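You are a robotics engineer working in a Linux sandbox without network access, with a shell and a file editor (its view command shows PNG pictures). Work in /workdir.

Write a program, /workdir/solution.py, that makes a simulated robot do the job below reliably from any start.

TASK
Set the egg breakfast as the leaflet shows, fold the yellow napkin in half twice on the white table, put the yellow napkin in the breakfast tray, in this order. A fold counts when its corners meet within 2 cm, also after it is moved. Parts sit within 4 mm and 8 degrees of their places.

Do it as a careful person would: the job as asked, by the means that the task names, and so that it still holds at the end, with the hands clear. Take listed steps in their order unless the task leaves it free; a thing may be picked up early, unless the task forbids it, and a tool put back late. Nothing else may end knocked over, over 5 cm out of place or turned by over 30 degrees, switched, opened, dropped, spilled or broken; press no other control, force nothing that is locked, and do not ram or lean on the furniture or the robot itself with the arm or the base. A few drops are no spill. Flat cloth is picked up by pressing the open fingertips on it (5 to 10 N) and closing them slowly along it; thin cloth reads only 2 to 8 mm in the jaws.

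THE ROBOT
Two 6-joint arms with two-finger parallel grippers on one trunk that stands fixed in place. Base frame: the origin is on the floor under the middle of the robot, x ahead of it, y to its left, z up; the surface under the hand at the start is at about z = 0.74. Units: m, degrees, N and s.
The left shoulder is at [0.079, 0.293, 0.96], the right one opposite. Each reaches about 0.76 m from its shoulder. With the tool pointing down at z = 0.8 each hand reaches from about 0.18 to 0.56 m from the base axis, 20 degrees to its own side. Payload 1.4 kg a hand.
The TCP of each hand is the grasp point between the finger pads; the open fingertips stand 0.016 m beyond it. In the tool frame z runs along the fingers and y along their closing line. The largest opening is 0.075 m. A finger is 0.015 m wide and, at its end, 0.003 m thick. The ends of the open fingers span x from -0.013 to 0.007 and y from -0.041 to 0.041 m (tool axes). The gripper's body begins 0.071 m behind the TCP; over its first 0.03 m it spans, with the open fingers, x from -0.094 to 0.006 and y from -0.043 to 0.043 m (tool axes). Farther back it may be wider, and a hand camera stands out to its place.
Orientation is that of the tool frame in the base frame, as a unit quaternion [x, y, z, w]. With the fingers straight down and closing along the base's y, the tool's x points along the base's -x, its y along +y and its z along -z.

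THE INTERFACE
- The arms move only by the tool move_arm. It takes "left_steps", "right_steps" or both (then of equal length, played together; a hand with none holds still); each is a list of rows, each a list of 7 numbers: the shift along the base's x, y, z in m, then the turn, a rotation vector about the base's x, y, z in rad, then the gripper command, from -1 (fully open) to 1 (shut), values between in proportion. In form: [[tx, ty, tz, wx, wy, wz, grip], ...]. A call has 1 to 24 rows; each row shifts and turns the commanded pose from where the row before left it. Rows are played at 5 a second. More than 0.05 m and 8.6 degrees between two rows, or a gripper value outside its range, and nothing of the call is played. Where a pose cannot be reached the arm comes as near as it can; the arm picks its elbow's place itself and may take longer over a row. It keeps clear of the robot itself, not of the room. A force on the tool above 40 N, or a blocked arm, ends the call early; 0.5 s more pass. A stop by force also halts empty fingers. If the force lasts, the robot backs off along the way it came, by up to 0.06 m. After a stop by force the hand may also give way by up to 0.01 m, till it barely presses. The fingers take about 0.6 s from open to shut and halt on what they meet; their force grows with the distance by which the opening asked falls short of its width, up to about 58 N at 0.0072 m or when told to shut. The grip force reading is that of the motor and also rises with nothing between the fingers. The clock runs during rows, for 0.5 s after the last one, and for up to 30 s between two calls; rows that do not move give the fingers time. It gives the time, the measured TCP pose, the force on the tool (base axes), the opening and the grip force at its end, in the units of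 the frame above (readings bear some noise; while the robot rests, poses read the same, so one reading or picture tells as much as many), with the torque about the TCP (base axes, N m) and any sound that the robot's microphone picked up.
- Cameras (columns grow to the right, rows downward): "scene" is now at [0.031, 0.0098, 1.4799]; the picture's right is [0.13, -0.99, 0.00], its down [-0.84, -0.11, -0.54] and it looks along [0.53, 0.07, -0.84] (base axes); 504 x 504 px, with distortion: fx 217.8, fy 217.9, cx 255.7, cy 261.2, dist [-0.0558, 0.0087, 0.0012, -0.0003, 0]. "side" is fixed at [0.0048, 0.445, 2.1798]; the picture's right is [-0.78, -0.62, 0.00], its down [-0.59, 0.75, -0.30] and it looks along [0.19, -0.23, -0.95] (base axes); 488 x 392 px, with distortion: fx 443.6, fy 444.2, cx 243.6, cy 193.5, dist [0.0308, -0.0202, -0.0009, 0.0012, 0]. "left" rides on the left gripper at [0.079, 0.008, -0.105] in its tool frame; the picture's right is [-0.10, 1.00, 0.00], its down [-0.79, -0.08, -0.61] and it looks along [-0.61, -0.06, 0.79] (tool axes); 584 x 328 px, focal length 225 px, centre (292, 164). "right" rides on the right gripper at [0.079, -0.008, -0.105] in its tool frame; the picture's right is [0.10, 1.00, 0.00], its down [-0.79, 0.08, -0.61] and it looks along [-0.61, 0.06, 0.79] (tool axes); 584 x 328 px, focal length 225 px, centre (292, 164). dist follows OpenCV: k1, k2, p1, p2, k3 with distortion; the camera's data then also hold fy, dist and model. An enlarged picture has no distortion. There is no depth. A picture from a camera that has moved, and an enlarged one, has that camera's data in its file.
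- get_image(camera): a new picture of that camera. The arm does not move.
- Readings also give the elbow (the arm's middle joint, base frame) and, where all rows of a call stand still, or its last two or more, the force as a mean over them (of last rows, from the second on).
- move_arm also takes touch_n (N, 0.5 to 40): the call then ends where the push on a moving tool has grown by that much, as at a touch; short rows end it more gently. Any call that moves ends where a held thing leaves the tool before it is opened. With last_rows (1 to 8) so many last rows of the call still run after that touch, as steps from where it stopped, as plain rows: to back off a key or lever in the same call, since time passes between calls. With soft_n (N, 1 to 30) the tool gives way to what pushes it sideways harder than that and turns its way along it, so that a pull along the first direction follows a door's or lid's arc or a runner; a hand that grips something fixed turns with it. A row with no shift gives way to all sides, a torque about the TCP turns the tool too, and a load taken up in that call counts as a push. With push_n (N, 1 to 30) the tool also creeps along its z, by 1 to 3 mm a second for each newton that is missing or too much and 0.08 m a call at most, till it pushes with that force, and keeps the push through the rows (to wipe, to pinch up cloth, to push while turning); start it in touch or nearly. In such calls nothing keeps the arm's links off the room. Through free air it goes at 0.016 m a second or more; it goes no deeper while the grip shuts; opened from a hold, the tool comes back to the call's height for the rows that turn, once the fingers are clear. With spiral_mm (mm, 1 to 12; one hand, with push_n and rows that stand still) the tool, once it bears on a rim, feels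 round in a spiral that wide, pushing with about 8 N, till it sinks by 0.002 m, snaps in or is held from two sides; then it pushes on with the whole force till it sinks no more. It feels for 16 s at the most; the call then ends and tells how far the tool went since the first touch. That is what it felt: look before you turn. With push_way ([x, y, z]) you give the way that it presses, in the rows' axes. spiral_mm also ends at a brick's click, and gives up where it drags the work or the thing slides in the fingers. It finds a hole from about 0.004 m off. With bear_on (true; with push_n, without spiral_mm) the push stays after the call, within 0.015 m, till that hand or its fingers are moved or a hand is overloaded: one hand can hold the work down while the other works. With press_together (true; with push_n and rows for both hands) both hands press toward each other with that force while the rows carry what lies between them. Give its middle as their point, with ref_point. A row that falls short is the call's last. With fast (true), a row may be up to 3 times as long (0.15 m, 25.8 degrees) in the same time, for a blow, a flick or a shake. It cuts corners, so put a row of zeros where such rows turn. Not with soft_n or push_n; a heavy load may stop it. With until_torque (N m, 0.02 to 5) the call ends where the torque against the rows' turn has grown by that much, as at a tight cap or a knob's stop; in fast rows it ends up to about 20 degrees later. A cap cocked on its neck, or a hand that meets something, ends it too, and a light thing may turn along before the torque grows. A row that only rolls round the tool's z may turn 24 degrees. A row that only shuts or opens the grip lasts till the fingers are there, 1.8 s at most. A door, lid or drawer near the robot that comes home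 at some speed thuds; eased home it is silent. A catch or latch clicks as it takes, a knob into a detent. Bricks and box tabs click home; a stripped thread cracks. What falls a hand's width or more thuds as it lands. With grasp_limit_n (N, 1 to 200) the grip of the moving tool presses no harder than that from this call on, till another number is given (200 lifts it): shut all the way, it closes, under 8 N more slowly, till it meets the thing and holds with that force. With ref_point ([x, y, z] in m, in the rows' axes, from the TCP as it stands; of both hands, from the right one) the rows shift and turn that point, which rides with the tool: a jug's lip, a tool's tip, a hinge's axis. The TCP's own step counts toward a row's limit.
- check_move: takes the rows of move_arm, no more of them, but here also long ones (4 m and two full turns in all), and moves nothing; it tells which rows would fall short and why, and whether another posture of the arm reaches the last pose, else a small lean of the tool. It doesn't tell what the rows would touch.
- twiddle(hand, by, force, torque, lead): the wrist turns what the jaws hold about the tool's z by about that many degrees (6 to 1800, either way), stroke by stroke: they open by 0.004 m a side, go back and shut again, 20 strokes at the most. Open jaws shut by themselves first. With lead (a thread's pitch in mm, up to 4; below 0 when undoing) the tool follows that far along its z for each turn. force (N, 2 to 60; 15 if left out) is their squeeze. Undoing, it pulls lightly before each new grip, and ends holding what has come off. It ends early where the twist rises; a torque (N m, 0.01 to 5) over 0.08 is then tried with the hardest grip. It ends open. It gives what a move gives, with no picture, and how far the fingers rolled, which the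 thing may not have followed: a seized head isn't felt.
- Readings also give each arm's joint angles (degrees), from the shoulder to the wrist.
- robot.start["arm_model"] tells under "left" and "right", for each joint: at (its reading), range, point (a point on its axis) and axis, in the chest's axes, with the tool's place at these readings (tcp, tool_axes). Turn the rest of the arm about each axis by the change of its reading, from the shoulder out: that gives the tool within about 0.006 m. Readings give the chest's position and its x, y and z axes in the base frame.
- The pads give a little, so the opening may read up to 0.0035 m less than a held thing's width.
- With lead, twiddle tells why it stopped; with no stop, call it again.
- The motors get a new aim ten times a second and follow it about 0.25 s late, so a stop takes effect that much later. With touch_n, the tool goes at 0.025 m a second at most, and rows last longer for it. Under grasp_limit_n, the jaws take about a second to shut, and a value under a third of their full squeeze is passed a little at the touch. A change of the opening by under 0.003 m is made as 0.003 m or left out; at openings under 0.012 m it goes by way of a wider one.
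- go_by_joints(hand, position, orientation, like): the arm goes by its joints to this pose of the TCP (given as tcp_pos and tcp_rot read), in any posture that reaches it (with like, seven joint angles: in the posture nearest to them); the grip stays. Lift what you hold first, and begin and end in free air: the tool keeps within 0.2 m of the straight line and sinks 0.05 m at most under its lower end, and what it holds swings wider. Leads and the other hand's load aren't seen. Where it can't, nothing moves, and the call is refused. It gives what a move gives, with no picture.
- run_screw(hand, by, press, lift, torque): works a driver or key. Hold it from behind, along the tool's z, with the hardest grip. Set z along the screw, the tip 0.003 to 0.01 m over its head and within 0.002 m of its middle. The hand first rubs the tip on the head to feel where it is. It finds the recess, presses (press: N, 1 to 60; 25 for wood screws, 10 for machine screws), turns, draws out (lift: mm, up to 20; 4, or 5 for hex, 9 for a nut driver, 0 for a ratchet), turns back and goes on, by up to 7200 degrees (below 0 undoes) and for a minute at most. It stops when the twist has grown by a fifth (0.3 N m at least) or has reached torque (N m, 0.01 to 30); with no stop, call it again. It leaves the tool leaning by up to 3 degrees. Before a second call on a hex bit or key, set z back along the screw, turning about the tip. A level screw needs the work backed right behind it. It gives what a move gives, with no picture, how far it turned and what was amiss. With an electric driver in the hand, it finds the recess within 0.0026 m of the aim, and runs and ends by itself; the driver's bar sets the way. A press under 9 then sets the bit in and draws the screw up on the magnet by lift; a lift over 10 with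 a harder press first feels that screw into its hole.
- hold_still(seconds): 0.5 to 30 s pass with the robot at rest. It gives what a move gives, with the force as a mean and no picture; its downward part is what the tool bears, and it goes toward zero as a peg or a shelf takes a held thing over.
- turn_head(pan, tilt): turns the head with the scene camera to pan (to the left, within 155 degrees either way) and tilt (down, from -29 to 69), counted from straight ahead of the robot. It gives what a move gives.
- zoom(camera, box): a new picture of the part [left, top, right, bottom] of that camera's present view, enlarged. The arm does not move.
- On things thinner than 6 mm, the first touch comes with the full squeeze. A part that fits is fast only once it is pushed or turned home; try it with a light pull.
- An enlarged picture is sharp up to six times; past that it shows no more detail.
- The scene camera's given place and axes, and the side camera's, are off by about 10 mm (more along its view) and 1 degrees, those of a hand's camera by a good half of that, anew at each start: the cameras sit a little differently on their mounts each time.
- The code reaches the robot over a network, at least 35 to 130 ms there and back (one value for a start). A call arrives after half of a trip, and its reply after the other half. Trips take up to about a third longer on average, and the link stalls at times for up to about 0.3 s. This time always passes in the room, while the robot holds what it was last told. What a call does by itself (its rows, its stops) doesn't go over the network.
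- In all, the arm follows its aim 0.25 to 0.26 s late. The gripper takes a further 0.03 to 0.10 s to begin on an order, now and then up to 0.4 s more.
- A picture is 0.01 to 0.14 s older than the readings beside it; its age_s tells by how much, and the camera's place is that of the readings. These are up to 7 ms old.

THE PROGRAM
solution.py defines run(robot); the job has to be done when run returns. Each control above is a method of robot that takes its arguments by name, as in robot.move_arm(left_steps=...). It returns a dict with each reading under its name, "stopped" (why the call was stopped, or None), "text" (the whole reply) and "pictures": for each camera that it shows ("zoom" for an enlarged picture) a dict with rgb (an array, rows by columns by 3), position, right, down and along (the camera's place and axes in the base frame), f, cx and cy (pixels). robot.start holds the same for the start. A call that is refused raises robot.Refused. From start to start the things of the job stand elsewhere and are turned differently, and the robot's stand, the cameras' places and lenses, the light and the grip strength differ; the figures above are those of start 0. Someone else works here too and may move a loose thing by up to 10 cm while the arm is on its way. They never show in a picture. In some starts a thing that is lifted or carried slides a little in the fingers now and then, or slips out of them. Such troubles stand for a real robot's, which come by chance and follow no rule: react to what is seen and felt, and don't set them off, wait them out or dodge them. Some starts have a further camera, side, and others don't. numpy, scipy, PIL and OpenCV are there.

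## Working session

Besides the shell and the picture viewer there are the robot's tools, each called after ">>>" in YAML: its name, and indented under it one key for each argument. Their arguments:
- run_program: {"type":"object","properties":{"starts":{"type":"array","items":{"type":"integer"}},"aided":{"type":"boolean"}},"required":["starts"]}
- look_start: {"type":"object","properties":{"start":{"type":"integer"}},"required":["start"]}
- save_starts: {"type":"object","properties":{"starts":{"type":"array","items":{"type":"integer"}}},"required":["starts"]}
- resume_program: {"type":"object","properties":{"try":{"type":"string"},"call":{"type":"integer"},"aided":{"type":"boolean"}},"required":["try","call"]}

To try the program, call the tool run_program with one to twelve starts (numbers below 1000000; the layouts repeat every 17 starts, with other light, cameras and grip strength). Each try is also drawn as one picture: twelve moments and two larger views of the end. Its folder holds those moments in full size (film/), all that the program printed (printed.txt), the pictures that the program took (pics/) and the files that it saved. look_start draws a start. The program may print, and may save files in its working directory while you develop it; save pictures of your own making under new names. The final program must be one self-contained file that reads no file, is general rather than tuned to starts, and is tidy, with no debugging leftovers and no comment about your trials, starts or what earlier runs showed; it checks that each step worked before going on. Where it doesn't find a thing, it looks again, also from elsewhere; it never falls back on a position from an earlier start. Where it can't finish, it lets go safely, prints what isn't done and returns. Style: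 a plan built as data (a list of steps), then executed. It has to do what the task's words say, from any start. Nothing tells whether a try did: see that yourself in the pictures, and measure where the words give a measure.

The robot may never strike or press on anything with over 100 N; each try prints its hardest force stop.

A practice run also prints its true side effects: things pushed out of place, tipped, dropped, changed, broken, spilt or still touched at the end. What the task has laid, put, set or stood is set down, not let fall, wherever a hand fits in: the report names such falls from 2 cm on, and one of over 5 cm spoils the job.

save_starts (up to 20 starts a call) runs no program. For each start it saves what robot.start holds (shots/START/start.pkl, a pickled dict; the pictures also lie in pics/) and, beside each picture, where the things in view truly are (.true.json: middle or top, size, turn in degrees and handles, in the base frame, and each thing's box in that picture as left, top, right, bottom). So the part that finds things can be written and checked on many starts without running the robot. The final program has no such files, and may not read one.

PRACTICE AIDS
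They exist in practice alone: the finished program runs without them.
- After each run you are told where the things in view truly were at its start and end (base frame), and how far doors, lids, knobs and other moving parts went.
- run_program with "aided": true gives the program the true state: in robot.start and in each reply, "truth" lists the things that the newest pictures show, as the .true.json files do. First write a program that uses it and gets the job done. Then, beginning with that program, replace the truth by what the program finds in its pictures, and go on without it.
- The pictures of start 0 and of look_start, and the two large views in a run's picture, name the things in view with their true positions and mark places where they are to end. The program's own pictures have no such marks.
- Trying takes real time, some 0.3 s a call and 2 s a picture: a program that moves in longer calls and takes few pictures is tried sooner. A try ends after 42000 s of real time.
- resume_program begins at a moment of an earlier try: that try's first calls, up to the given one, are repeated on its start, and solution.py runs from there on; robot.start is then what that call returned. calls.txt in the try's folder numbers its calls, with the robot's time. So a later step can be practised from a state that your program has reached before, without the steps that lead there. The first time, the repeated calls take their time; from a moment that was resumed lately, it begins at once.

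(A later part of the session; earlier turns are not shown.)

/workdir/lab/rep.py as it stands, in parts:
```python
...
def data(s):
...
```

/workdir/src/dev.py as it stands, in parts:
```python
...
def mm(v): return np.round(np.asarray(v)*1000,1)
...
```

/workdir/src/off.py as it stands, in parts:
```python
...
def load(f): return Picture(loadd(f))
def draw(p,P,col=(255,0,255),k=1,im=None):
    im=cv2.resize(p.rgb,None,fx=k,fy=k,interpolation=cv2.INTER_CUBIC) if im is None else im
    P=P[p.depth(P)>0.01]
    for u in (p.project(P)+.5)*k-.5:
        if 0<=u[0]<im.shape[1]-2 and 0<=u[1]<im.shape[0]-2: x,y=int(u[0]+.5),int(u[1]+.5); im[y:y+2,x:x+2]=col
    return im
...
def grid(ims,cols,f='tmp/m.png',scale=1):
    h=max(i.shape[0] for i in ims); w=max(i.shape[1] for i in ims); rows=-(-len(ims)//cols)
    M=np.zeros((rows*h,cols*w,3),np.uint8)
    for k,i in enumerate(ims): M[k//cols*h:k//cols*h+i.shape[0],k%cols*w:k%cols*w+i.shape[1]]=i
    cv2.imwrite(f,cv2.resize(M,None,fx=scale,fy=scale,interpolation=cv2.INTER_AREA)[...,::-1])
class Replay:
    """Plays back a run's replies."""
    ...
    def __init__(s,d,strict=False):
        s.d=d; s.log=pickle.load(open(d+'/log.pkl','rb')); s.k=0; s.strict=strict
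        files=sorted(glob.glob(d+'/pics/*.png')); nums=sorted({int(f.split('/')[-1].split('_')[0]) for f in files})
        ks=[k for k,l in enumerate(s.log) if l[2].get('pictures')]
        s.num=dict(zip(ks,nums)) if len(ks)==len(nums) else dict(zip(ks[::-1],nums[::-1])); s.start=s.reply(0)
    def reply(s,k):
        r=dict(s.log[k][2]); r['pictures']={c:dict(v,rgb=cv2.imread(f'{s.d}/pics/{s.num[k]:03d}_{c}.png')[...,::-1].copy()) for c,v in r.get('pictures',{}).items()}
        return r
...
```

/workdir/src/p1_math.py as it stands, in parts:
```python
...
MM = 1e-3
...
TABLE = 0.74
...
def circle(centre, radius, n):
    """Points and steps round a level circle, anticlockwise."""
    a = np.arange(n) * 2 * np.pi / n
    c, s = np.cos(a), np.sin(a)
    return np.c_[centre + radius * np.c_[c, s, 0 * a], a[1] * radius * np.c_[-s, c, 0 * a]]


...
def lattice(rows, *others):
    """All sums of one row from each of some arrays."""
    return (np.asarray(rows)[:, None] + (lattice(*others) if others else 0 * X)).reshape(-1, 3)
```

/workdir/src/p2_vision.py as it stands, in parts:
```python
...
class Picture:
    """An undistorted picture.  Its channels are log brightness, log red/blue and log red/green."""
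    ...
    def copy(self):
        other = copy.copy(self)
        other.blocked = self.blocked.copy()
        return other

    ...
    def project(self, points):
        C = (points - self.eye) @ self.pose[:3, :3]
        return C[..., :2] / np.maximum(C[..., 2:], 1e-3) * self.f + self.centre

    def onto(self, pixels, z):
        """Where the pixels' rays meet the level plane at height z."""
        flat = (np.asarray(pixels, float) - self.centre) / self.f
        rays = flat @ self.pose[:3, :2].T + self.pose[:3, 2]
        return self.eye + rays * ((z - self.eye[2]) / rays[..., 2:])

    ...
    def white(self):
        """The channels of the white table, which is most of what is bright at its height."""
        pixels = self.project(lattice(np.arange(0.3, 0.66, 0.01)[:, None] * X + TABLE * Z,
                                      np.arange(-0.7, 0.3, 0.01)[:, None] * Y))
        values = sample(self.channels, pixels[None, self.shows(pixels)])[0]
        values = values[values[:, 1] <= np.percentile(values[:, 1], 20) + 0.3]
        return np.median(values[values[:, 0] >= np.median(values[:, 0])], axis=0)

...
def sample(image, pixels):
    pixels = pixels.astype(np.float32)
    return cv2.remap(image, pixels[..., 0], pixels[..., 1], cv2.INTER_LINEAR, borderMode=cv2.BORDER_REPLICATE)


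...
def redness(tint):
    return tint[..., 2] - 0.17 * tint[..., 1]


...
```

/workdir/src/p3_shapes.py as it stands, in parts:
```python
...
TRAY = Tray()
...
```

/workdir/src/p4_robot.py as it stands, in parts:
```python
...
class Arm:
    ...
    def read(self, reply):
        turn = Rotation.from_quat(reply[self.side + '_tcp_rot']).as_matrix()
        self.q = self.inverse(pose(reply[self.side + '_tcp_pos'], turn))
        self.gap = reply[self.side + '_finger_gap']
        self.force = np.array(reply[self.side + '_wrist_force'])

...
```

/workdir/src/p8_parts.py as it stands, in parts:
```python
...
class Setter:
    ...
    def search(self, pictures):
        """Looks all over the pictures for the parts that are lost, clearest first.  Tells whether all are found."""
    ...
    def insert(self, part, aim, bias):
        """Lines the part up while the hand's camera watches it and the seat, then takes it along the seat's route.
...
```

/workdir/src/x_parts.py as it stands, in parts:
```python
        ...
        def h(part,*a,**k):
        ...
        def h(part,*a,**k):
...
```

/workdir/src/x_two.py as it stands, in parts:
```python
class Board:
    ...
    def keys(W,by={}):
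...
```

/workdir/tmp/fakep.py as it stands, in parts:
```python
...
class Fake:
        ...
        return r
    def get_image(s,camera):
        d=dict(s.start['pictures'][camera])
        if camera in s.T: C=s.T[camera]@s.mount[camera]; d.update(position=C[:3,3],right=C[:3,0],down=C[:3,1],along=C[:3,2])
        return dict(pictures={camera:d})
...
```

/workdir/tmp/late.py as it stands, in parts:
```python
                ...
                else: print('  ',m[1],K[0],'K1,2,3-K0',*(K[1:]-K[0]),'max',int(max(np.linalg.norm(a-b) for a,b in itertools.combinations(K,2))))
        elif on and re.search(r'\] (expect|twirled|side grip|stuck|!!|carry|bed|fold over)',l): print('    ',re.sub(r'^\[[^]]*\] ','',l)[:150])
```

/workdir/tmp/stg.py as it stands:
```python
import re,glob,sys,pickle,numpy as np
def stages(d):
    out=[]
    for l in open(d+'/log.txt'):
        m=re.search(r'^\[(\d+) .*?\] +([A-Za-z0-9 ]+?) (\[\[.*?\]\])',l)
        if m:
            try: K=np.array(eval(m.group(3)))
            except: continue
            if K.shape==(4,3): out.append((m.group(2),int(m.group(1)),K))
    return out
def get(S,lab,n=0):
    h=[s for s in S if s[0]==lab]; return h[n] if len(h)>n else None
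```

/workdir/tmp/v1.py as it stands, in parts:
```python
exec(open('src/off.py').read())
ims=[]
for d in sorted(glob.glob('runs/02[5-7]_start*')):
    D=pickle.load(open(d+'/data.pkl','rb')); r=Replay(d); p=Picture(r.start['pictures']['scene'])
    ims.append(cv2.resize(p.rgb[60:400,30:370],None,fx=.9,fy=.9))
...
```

View /workdir/tmp/m.png

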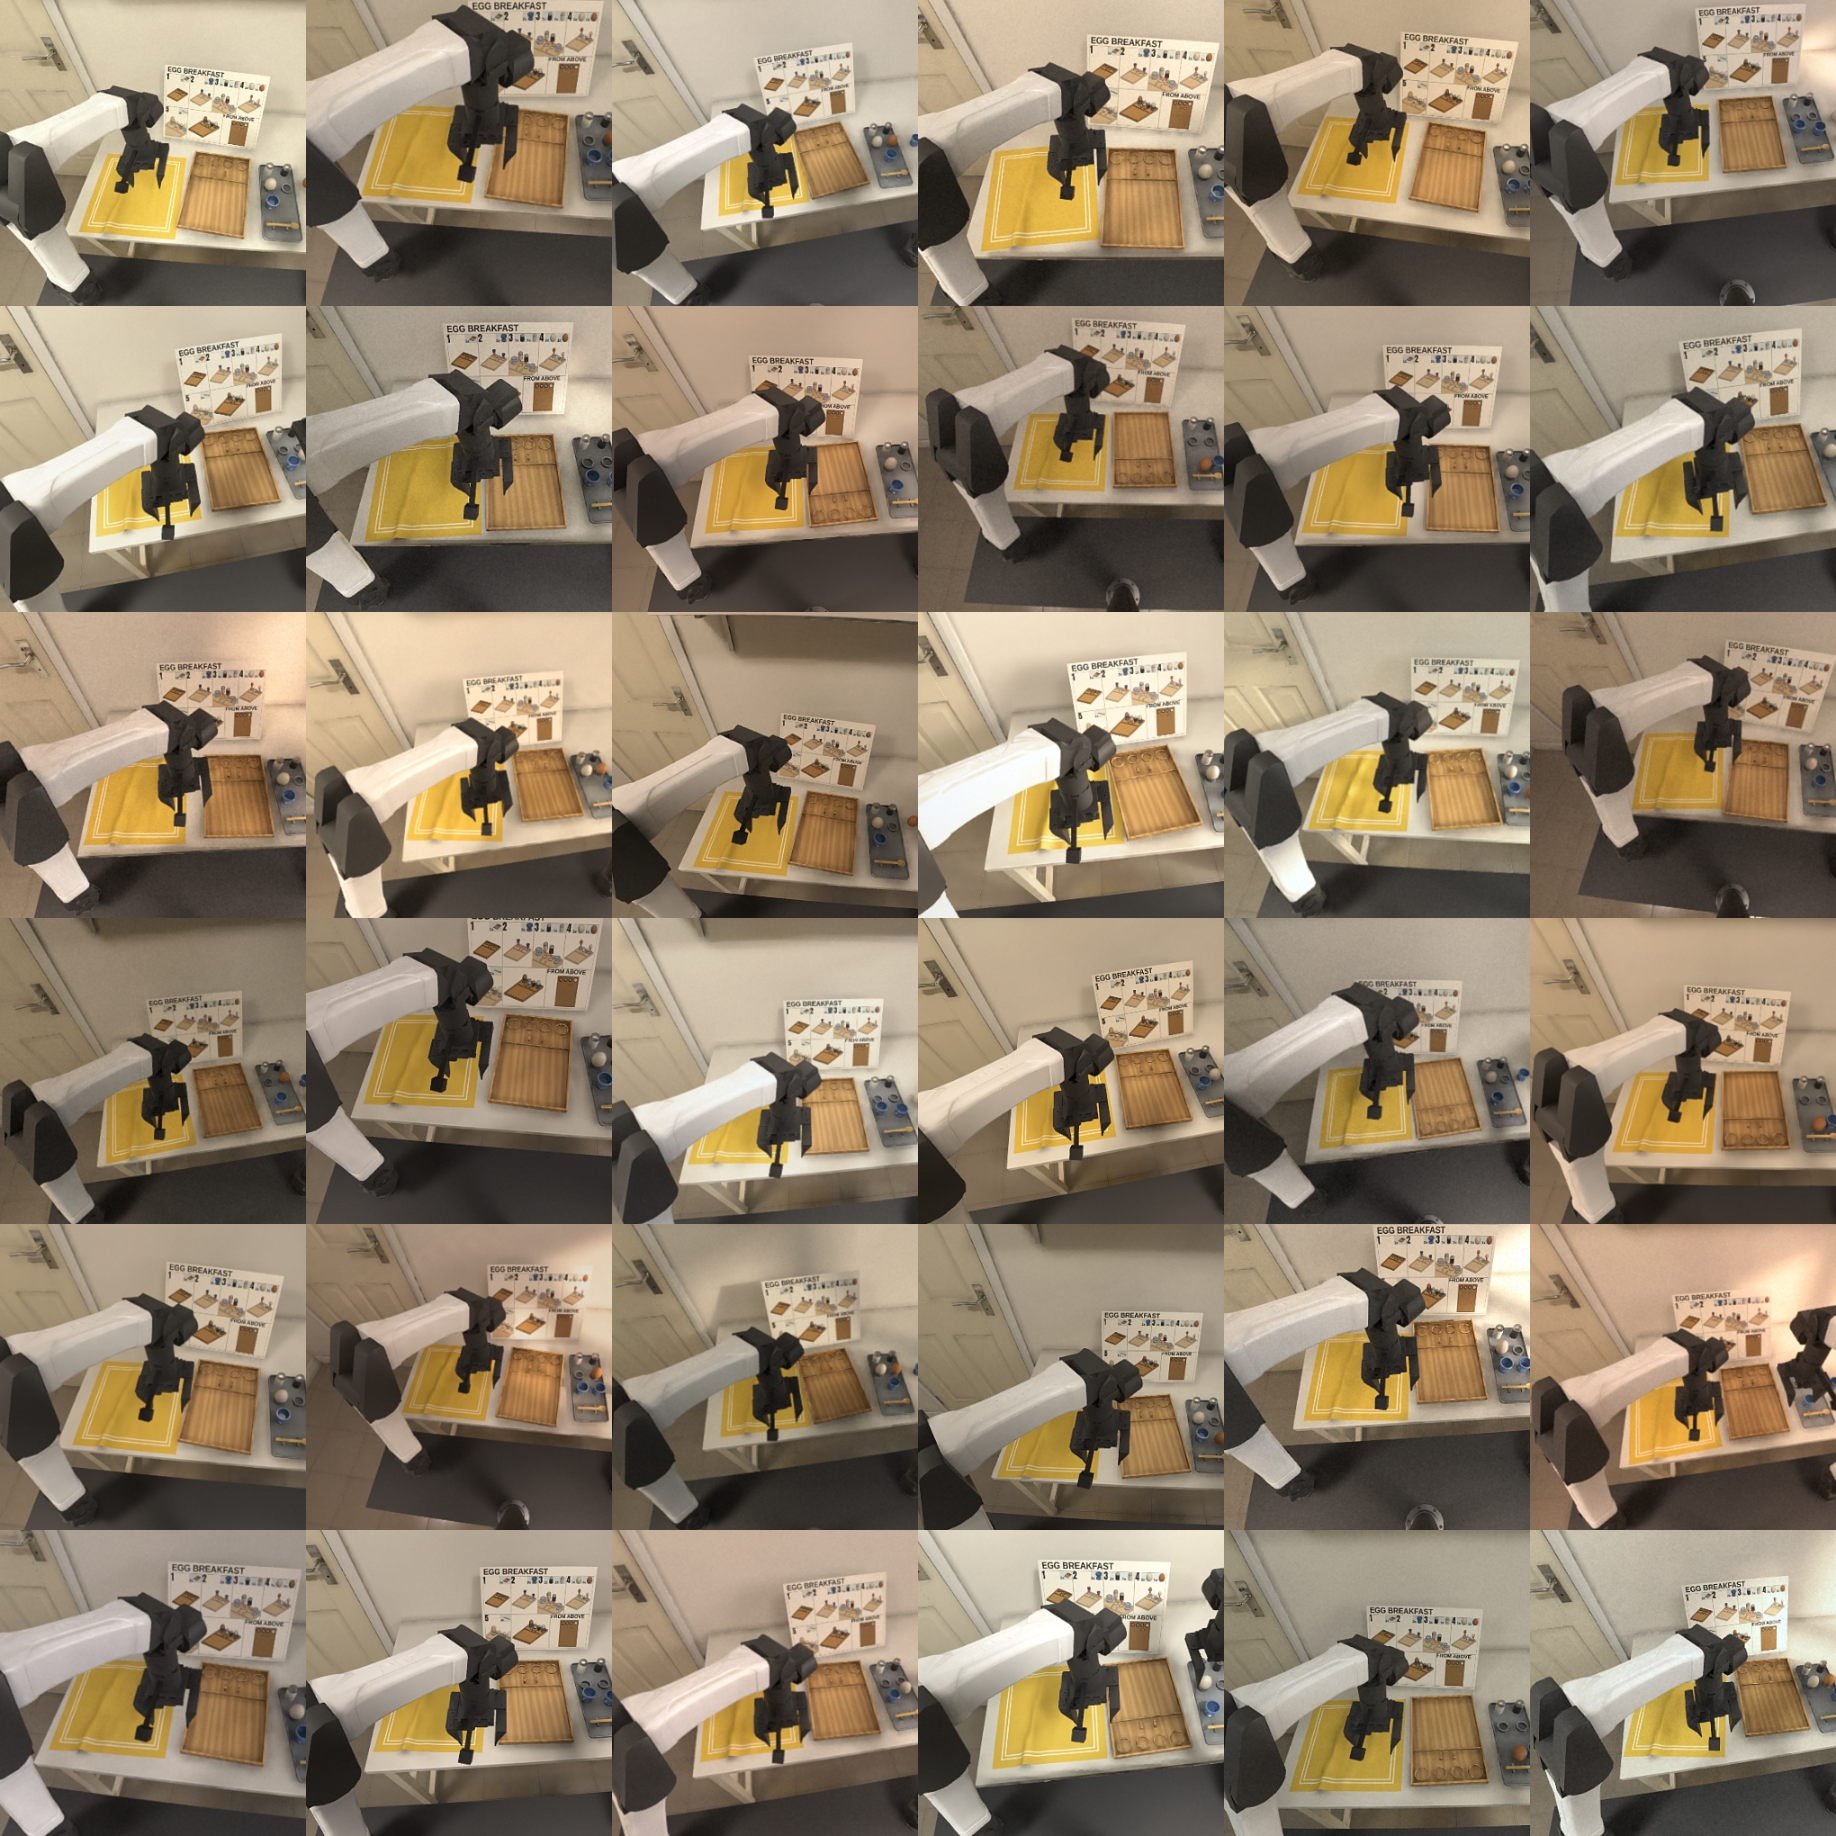

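```bash
cd /workdir; cat > tmp/cv.py <<'P'
exec(open('src/off.py').read()); sys.path.insert(0,'tmp')
from stg import stages,get
import re
XY={0:(256,510),1:(256,510),8:(256,510),2:(306,360),3:(306,460),4:(206,460),11:(206,460),5:(256,410),7:(256,410),12:(256,410),6:(256,360),9:(306,410),10:(306,310),13:(206,410),15:(206,410),14:(256,460),16:(256,310)}
class CRun:
    def __init__(s,run,start):
        s.d=f'runs/{run}_start{start}'; s.r=Replay(s.d); s.D={x['call']:x for x in pickle.load(open(s.d+'/data.pkl','rb'))}; s.S=stages(s.d); s.lines=open(s.d+'/log.txt').read().split('\n'); s.near,s.left=np.array(XY[start%17])*MM
    def cam(s,k): l=s.r.log[k]; return l[1]['camera']
    def pic(s,k):
        p=Picture(list(s.r.reply(k)['pictures'].values())[0]); p.pose=s.D[k]['camera']; return p
    def calls(s,text): return [int(l[1:].split()[0]) for l in s.lines if re.search(r'\] +'+text,l)]
    def after(s,k,cam): return next((j for j in sorted(s.D) if j>k and s.cam(j)==cam),None)
    def before(s,k,cam): return next((j for j in sorted(s.D)[::-1] if j<=k and s.cam(j)==cam),None)
    def at(s,lab,n=0): h=get(s.S,lab,n); return h and h[1]
STARTS=(34,35,36,37,38,39,40,43,44,47,48,50)
P
cat > tmp/v2.py <<'P'
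exec(open('tmp/cv.py').read())
ims=[]
for s in (34,35,40,43):
    r=CRun('023',s); k=r.calls(r'touched \[0. 1')[0]
    edge=np.c_[np.arange(.2,.9,.01),np.full(70,r.left),np.full(70,TABLE)]
    for j in (r.before(k,'left'),r.after(k,'left'),r.after(r.at('came back'),'left'),r.after(r.at('came back'),'right')):
        p=r.pic(j); im=draw(p,edge); im=draw(p,r.D[j]['K'],(255,0,0),im=im)
        for u in p.project(r.D[j]['K']): cv2.circle(im,tuple(int(v) for v in np.clip(u,-999,999)),6,(255,0,0))
        ims.append(im[:,60:520])
grid(ims,4)
P
python3 tmp/v2.py
```

```text
(no output)
```

View /workdir/tmp/m.png

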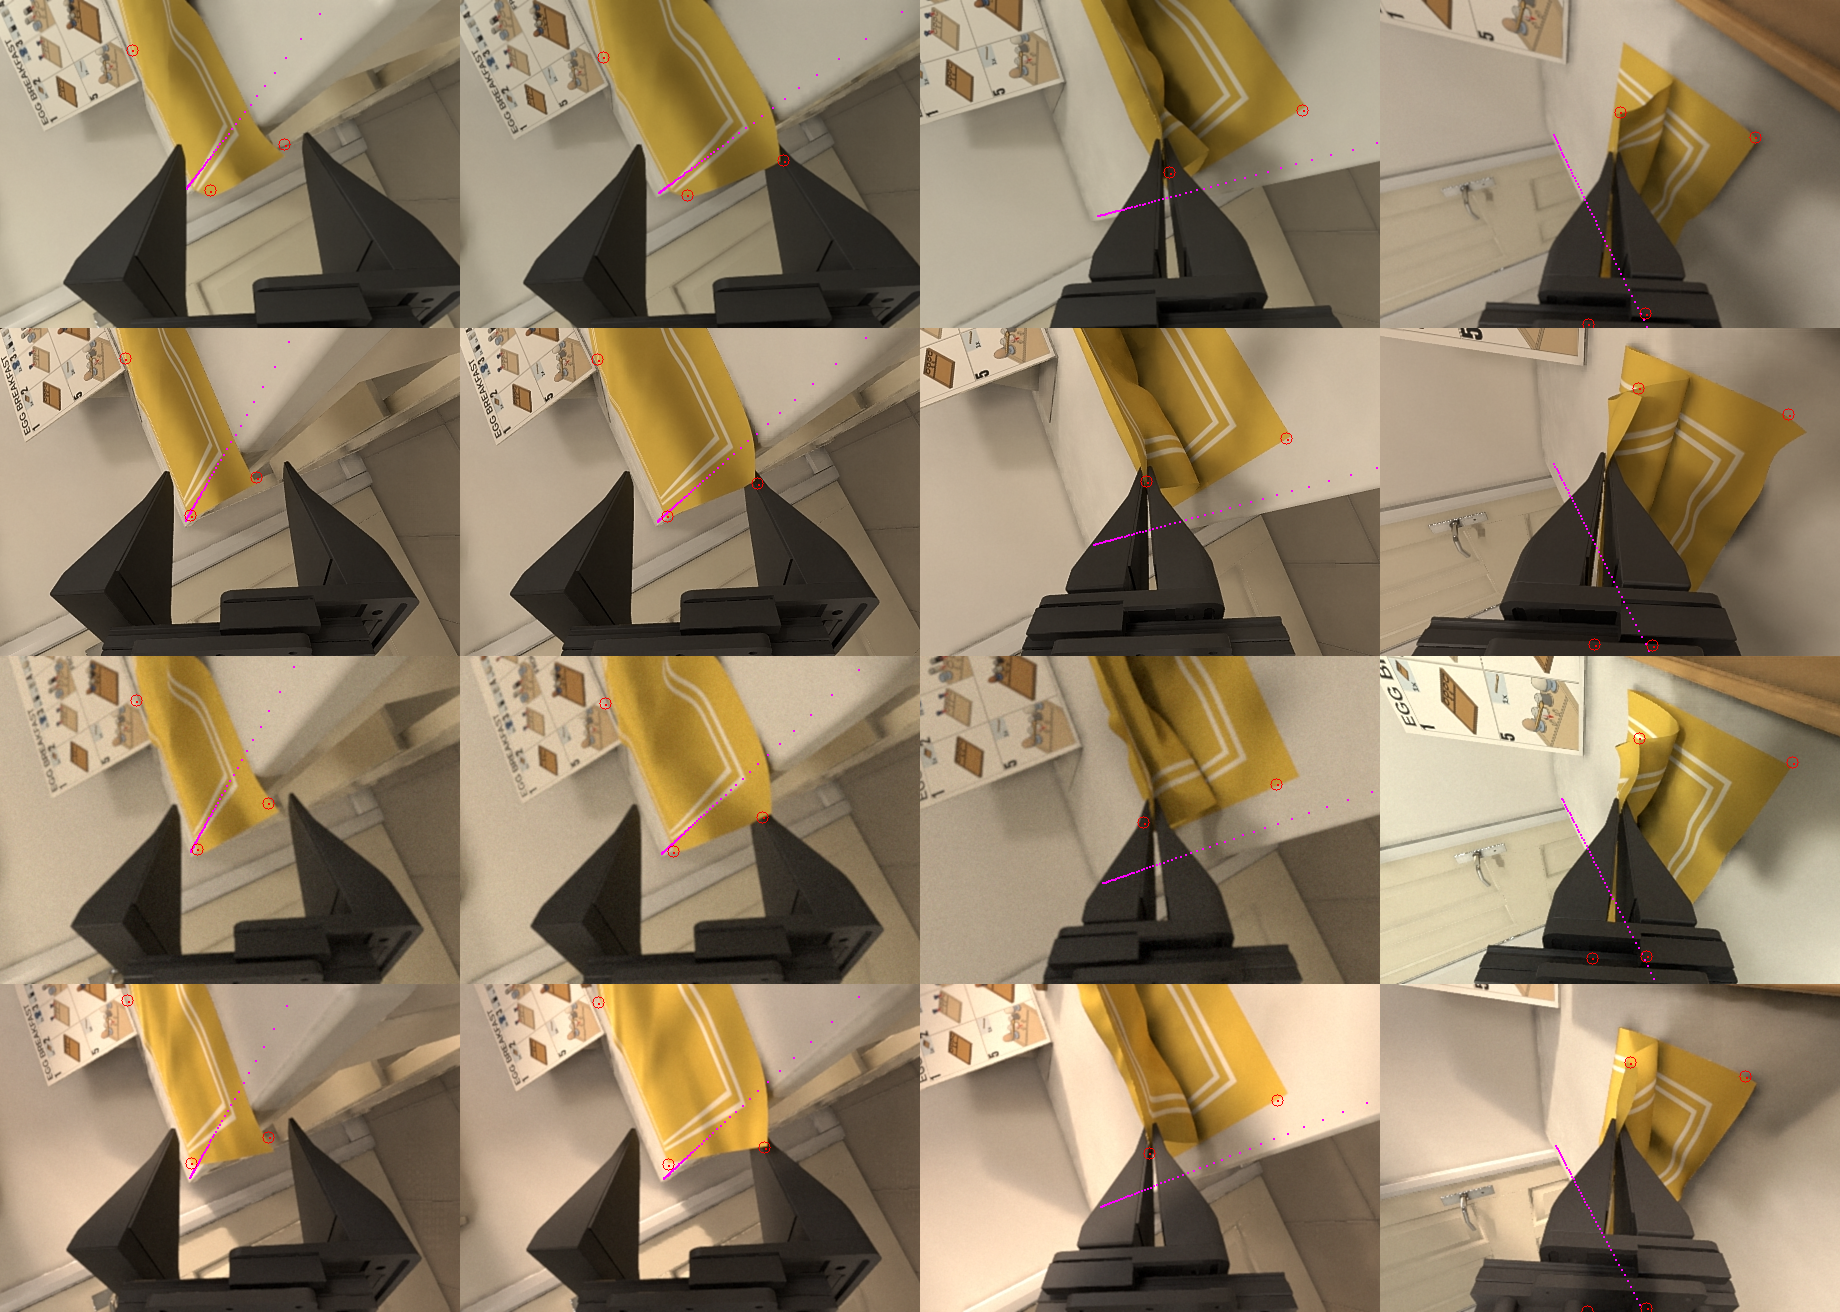

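```bash
cd /workdir; cat > tmp/v3.py <<'P'
exec(open('tmp/cv.py').read())
print(pickle.load(open('runs/023_start34/log.pkl','rb'))[0][2]['truth'][0].keys(),[t for t in pickle.load(open('runs/023_start34/log.pkl','rb'))[0][2]['truth'] if 'table' in t['name']])
ims=[]
for s in STARTS:
    r=CRun('023',s); k=r.at('start'); p=r.pic(k); K=r.D[k]['K']; cell=.5*MM
    xs,ys=np.arange(r.near-.05,r.near+.5,cell*4),np.arange(r.left-.06,r.left+.04,cell)
    px=p.project(lattice(xs[:,None]*X+TABLE*Z,ys[:,None]*Y)).reshape(len(xs),-1,2); A=sample(p.rgb,px)
    ims.append(A.copy()); ims[-1][::8,120]=(255,0,0)
    g=np.diff(sample(p.channels,px)[...,0],axis=1); g=cv2.GaussianBlur(g,(0,0),2)
    print(s,[ (ys[g[a:b].mean(0)[100:].argmin()+100]+cell/2-r.left).round(4)*1e3 for a,b in ((30,80),(80,130),(130,180),(180,230))],'corner err',[ (lambda d:mm(d[:2]))(p.onto(p.project(K[i]),K[i,2])-K[i]) for i in ()])
grid(ims,6,scale=1.4)
P
python3 tmp/v3.py
```

```text
dict_keys(['name', 'centre', 'size', 'yaw', 'tilt', 'foot_top_z']) [{'name': 'white table', 'top': [0.596, -0.19, 0.74], 'size': [1.4, 0.68], 'yaw': 90.0}]
34 [6.8, 7.3, 7.8, 7.8] corner err []
35 [7.8, 8.200000000000001, 8.8, 8.8] corner err []
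36 [9.299999999999999, 9.799999999999999, 9.799999999999999, 9.799999999999999] corner err []
37 [8.8, 9.299999999999999, 9.299999999999999, 9.299999999999999] corner err []
38 [8.3, 7.8, 7.3, 7.3] corner err []
39 [8.3, 8.3, 7.8, 7.8] corner err []
40 [7.8, 7.8, 8.3, 8.3] corner err []
43 [7.3, 8.3, 8.8, 9.299999999999999] corner err []
44 [9.299999999999999, 9.299999999999999, 8.8, 8.8] corner err []
47 [6.8, 7.3, 7.8, 7.8] corner err []
48 [7.3, 7.3, 7.3, 7.3] corner err []
50 [8.8, 9.299999999999999, 9.799999999999999, 10.3] corner err []
```

View /workdir/tmp/m.png

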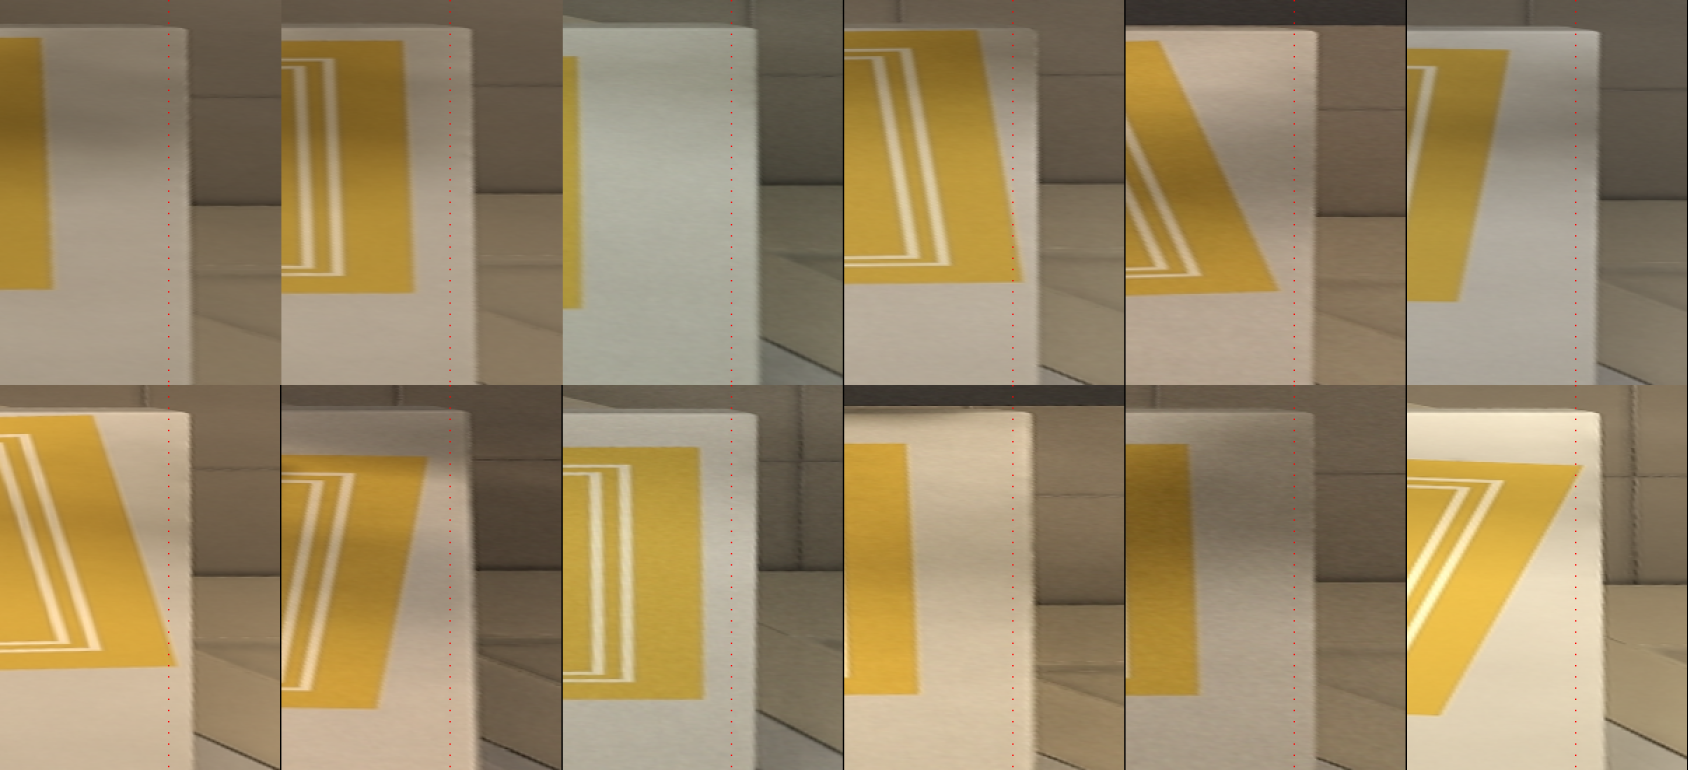

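```bash
cd /workdir; cat > tmp/v4.py <<'P'
exec(open('tmp/cv.py').read())
ims=[]
for s in STARTS:
    r=CRun('023',s); k=r.at('IN TRAY')
    for l in r.lines:
        if re.search(r'\] (carry|reach|bed)',l): print(s,re.sub(r'^\[[^]]*\] ','',l)[:130])
    if k: ims+=[r.pic(j).rgb for j in (r.at('turned'),k-1)]
    for j in r.calls('dragged'):
        a=[x for x in r.S if x[1]<j][-1]; b=[x for x in r.S if x[1]>j][0]; l=[l for l in r.lines if l.startswith(f'[{j} ') and 'dragged' in l][0]
        if s<39: print('   ',a[0],b[0],l.split('dragged')[1][:45],(b[2]-a[2])[[2,3]].tolist())
grid(ims,6,scale=.6)
P
python3 tmp/v4.py
```

```text
34 carry: nu 20 bite 2.6 way -50
34 reach 12.0
34 bed [[-97.0, -92.0, 0.0], [33.0, 46.0, 1.0], [-104.0, -109.0, 19.0], [-96.0, -95.0, 8.0]] tray [0.461, -0.024, 0.751]
    raised freed  [ 0.  18.9] err [-0.9  2.7 -0. ] z18.0 F7.5  [[-1, 21, 0], [2, 13, 0]]
    lowered brought  [80.6 30. ] err [0.4 0.2 1.9] z19.8 F7.2 g0. [[51, -14, 0], [110, -6, 0]]
    brought at edge  [ 0.  59.8] err [-0.  -1.6  3.5] z14.2 F6.9  [[7, 63, -5], [-39, 60, 0]]
    at edge at edge  [0.  3.6] err [-0.2  0.2  2.7] z13.1 F5.8 g0 [[0, 2, -1], [-1, 0, 0]]
    FOLD 1 at edge  [ 0.  52.9] err [1.  0.9 3.1] z15.6 F6.9 g0. [[1, 51, -1], [2, 51, 0]]
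    turned at edge  [ 0.  62.5] err [1.  3.5 2.9] z21.1 F4.2 g0. [[1, 65, 1], [2, 66, 0]]
35 carry: nu 20 bite 16.7 way -50
35 reach 12.0
35 bed [[-76.0, -94.0, 11.0], [-92.0, -84.0, 20.0], [-83.0, -96.0, 15.0], [-81.0, -100.0, 12.0]] tray [0.444, -0.028, 0.751]
    start brought  [74.9 23.1] err [-1.3 -2.5  1.7] z19.6 F7.6  [[75, 26, 0], [67, 23, 0]]
    brought at edge  [ 0.  17.9] err [-0.6 -0.8  3.1] z13.5 F7.2  [[1, 17, -1], [-9, 12, 0]]
    FOLD 1 at edge  [ 0. 55.] err [-2.   2.   2.8] z15.3 F6.6 g0 [[-3, 55, -1], [-3, 54, 0]]
    turned at edge  [ 0.  69.2] err [1.2 0.9 3. ] z21.2 F5.5 g0. [[1, 69, 1], [2, 68, -1]]
36 carry: nu 18 bite 19.1 way -39
36 reach -3.0
36 bed [[-70.0, -80.0, 0.0], [-75.0, -74.0, 14.0], [-86.0, -87.0, 6.0], [-79.0, -92.0, 4.0]] tray [0.52, -0.158, 0.751]
    raised freed  [ 0.  45.9] err [0.1 0.2 0.4] z18.4 F4.6 g0. [[0, 43, 0], [4, 35, 0]]
    lowered brought  [14.1  5.9] err [-3.4  0.7  1.1] z18.9 F7.9  [[6, 2, 0], [8, 6, 0]]
    brought at edge  [ 0.  35.7] err [-1.7  0.8  2.3] z12.7 F6.7  [[2, 39, -3], [-21, 35, 0]]
    FOLD 1 at edge  [ 0.  58.7] err [-2.   1.8  2.3] z14.8 F6.7  [[-4, 57, -2], [-2, 58, 0]]
    turned at edge  [ 0.  86.7] err [-0.2  2.2  1.2] z19.4 F6.1  [[-1, 88, -2], [-1, 88, -1]]
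37 carry: nu 18 bite 19.2 way -37
37 reach -3.0
37 bed [[-66.0, -82.0, 0.0], [-67.0, -81.0, 7.0], [-85.0, -80.0, 1.0], [-71.0, -85.0, 3.0]] tray [0.502, -0.083, 0.751]
    start brought  [32.9  9.4] err [ 0.4 -0.4  2. ] z19.8 F6.8  [[22, 2, 0], [40, -5, 0]]
    brought at edge  [ 0.  36.6] err [1.9 0.8 2.6] z13.0 F5.6 g0. [[4, 40, -4], [-23, 38, 0]]
    FOLD 1 at edge  [ 0.  51.2] err [-0.   1.9  3. ] z15.4 F7.0  [[0, 54, 0], [-4, 52, 0]]
    turned at edge  [ 0.  60.8] err [-0.1  1.1  2.4] z20.6 F6.0  [[-2, 61, -4], [-1, 61, -6]]
    raised freed  [ 0. 16.] err [0.1 3.  0.5] z18.5 F7.9 g0.0 [[-1, 15, 0], [6, 8, 0]]
    lowered brought  [102.1  -3.4] err [0.1 0.2 3.6] z21.5 F8.6 g [[109, 14, 0], [82, 16, 0]]
    brought at edge  [ 0.  43.7] err [-0.6 -0.2  3.5] z13.8 F6.7  [[5, 48, -5], [-25, 44, 0]]
    FOLD 1 at edge  [ 0. 42.] err [-1.1  0.9  3.5] z15.9 F5.8 g0 [[-2, 41, -2], [-3, 42, 0]]
39 carry: nu 18 bite 13.5 way -45
39 reach -3.0
39 bed [[-84.0, -95.0, 15.0], [43.0, 58.0, 26.0], [-86.0, -95.0, 16.0], [-89.0, -94.0, 16.0]] tray [0.479, -0.115, 0.751]
44 carry: nu 18 bite 18.7 way -48
44 reach 12.0
44 bed [[-81.0, -80.0, 0.0], [-49.0, -80.0, 14.0], [-73.0, -108.0, 17.0], [-72.0, -83.0, 1.0]] tray [0.525, -0.217, 0.751]
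47 carry: nu 18 bite 20.2 way -42
47 reach -3.0
47 bed [[87.0, 82.0, 8.0], [86.0, 68.0, 4.0], [66.0, 83.0, 12.0], [87.0, 86.0, 11.0]] tray [0.41, -0.108, 0.751]
```

View /workdir/tmp/m.png

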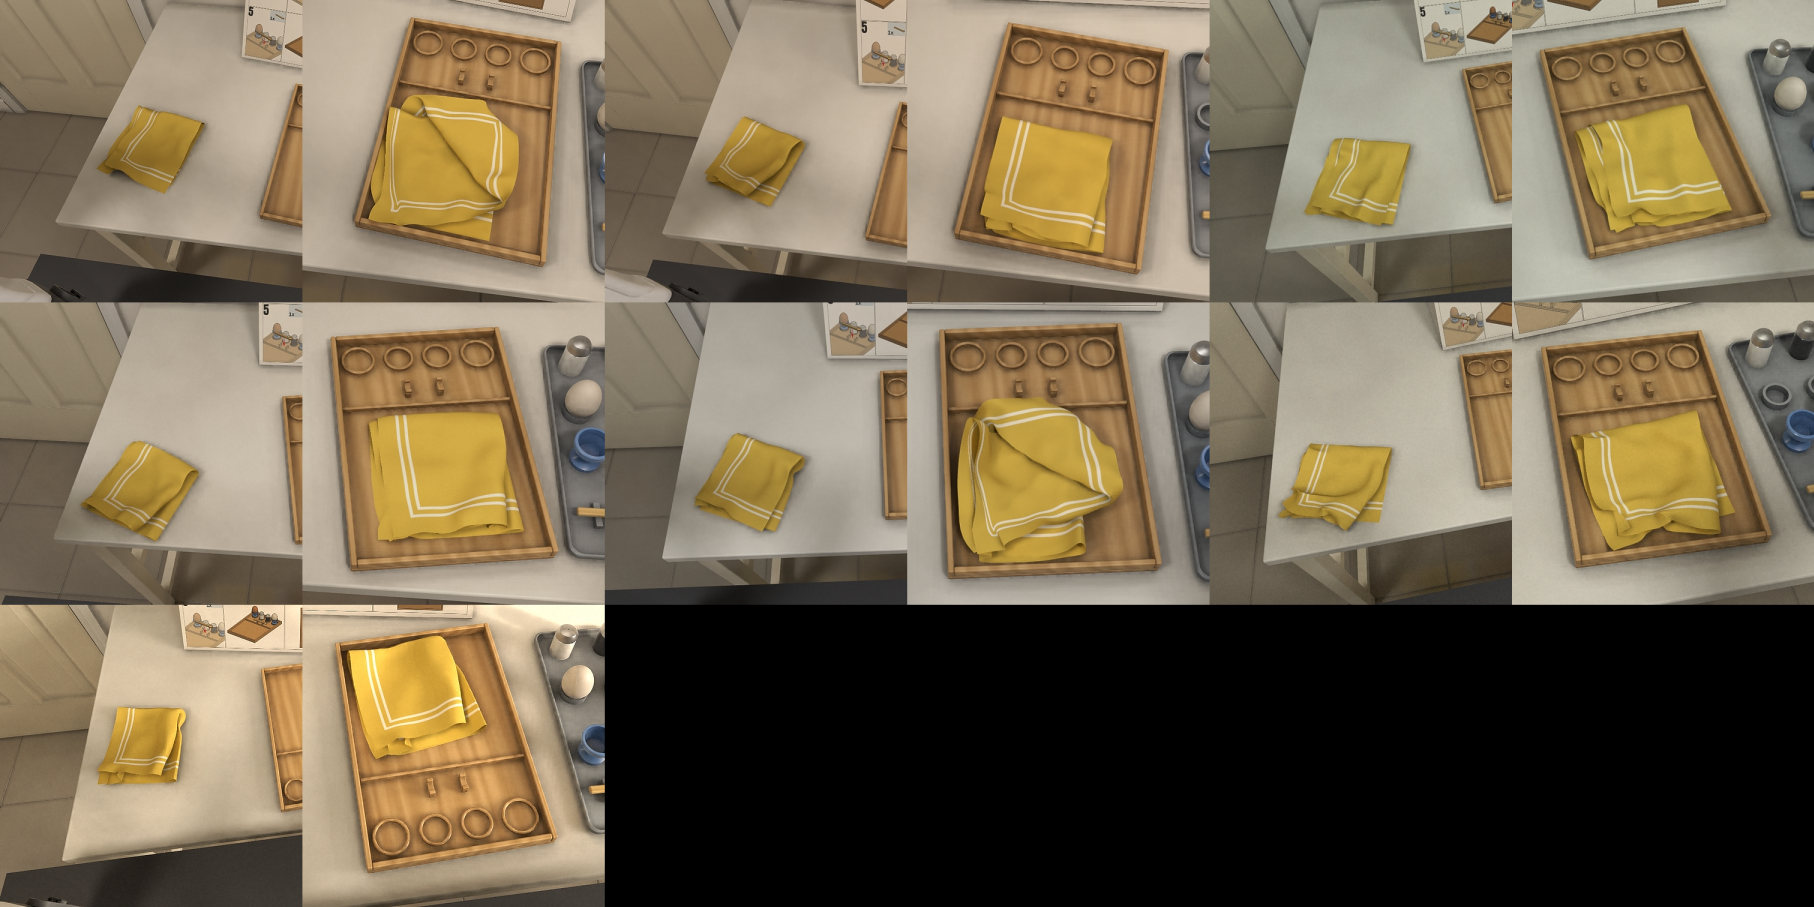

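```bash
cd /workdir; cat > tmp/v5.py <<'P'
exec(open('tmp/cv.py').read())
ims=[]
def show(p,w):
    t=p.channels-w; g=t[...,1]-t[...,2]
    im=cv2.applyColorMap(np.clip(g*255/.9,0,255).astype(np.uint8),cv2.COLORMAP_JET)[...,::-1]
    return [cv2.resize(i,None,fx=.5,fy=.5,interpolation=cv2.INTER_AREA) for i in (p.rgb,im)]
for run,s in [('023',s) for s in (40,43,47,50)]+[('022',s) for s in [int(d.split('start')[1]) for d in sorted(glob.glob('runs/022_*'))]]:
    r=CRun(run,s); p=r.pic(r.at('start')); first_=min(k for k,l in enumerate(r.r.log) if k and l[2].get('pictures')); q=Picture(list(r.r.reply(first_)['pictures'].values())[0]); w=q.white()
    K=r.D[r.at('start')]['K']; m=np.zeros(p.rgb.shape[:2],np.uint8); cv2.fillConvexPoly(m,p.project(K.mean(0)+.75*(K-K.mean(0))).astype(np.int32),1); t=p.channels-w; g=t[...,1]-t[...,2]
    print(run,s,w,np.percentile(g[m>0],[.5,5,50,95]),np.percentile(redness(t)[m>0],[1,50,99]),'max rgb',p.rgb[m>0].max(0))
    if run=='023' or p.rgb[m>0].max()>250:
        ims+=show(p,w); k=r.after(r.at('came back') or r.at('at edge'),'right') or r.after(r.at('at edge'),'left')
        ks=[k for k,l in enumerate(r.r.log) if k and l[0]=='get_image' and l[1]['camera']==r.cam(k)]; cam=r.cam(k)
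        j=[j for j,l in enumerate(r.r.log) if j and l[0]=='get_image' and l[1]['camera']==cam][0]; wh=Picture(r.r.reply(j)['pictures'][cam]).white()
        ims+=show(r.pic(k),wh)
grid(ims,8,scale=.85)
P
python3 tmp/v5.py
```

```text
023 40 [5.26 0.26 0.11] [0.71 0.72 0.73 0.74] [-0.01 -0.01  0.01] max rgb [239 207 163]
023 43 [5.04 0.22 0.1 ] [0.69 0.71 0.74 0.76] [-0.02 -0.    0.01] max rgb [252 211 158]
023 47 [5.31 0.26 0.1 ] [0.69 0.71 0.73 0.77] [-0.03 -0.01  0.01] max rgb [255 239 177]
023 50 [5.39 0.2  0.07] [0.71 0.72 0.73 0.74] [-0.01 -0.01 -0.  ] max rgb [246 215 170]Traceback (most recent call last):
  File "/workdir/tmp/v5.py", line 8, in <module>
    r=CRun(run,s); p=r.pic(r.at('start')); first_=min(k for k,l in enumerate(r.r.log) if k and l[2].get('pictures')); q=Picture(list(r.r.reply(first_)['pictures'].values())[0]); w=q.white()
                     ~~~~~^^^^^^^^^^^^^^^
  File "<string>", line 10, in pic
  File "<string>", line 31, in reply
TypeError: list indices must be integers or slices, not NoneType
```

View /workdir/tmp/m.png

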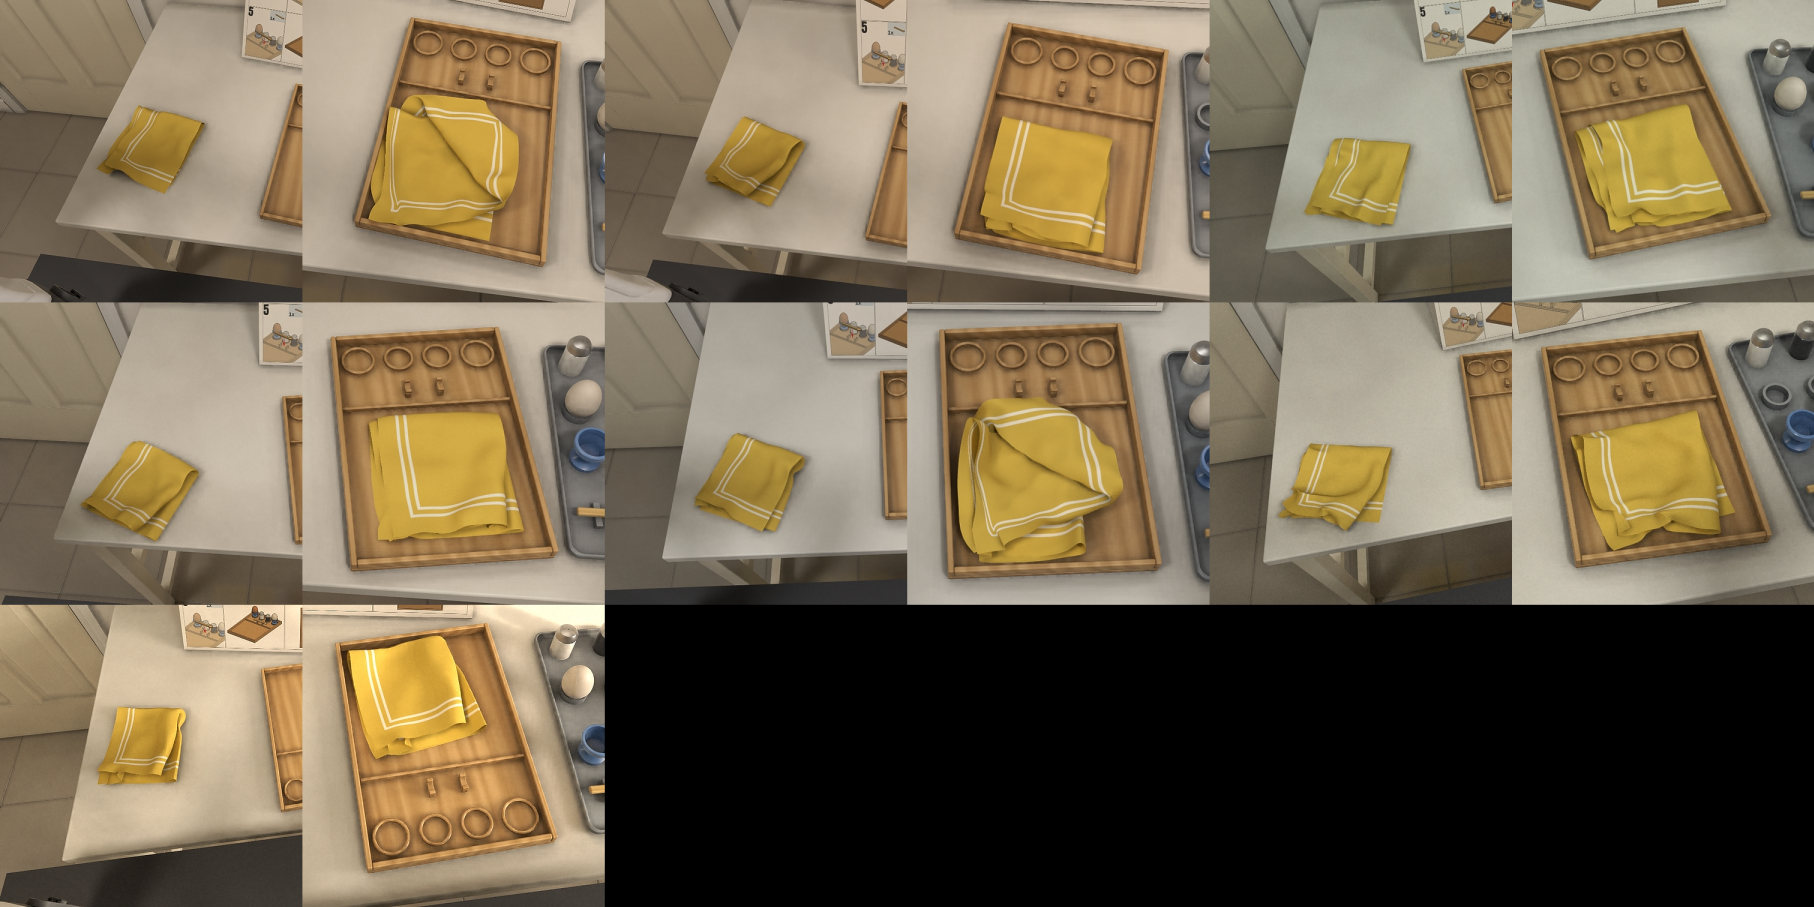

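```bash
cd /workdir; cat > tmp/v5.py <<'P'
exec(open('tmp/cv.py').read())
# brightest pictures with napkin over all cloth runs
out=[]
for d in sorted(glob.glob('runs/02[0-3]_start*')):
    fs=sorted(glob.glob(d+'/pics/*_left.png')+glob.glob(d+'/pics/*_right.png')+glob.glob(d+'/pics/*_zoom.png'))[8::3]; best=(0,None)
    for f in fs:
        im=cv2.imread(f)[::4,::4].astype(int); n=((im[...,1]>=250)&(im[...,2]>=250)&(im[...,0]<200)).sum()
        best=max(best,(n,f),key=first)
    out.append(best)
ims=[]
for n,f in sorted(out,key=first)[::-1][:10]:
    p=load(f); c=p.channels; g=c[...,1]-c[...,2]; print(n,f)
    im=cv2.applyColorMap(np.clip(g*255/1.0,0,255).astype(np.uint8),cv2.COLORMAP_JET)[...,::-1]
    ims+=[cv2.resize(i,(400,int(400*i.shape[0]/i.shape[1])),interpolation=cv2.INTER_AREA) for i in (p.rgb,im)]
grid(ims,4,scale=.8)
P
python3 tmp/v5.py
```

```text
69 runs/023_start50/pics/046_zoom.png
15 runs/023_start47/pics/064_zoom.png
14 runs/023_start43/pics/067_right.png
11 runs/021_start10/pics/076_left.png
6 runs/023_start37/pics/096_right.png
4 runs/023_start38/pics/124_right.png
3 runs/022_start26/pics/086_right.png
1 runs/022_start23/pics/121_zoom.pngTraceback (most recent call last):
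  File "/workdir/tmp/v5.py", line 12, in <module>
    p=load(f); c=p.channels; g=c[...,1]-c[...,2]; print(n,f)
  File "<string>", line 7, in load
  File "<string>", line 6, in loadd
AttributeError: 'NoneType' object has no attribute 'replace'
```

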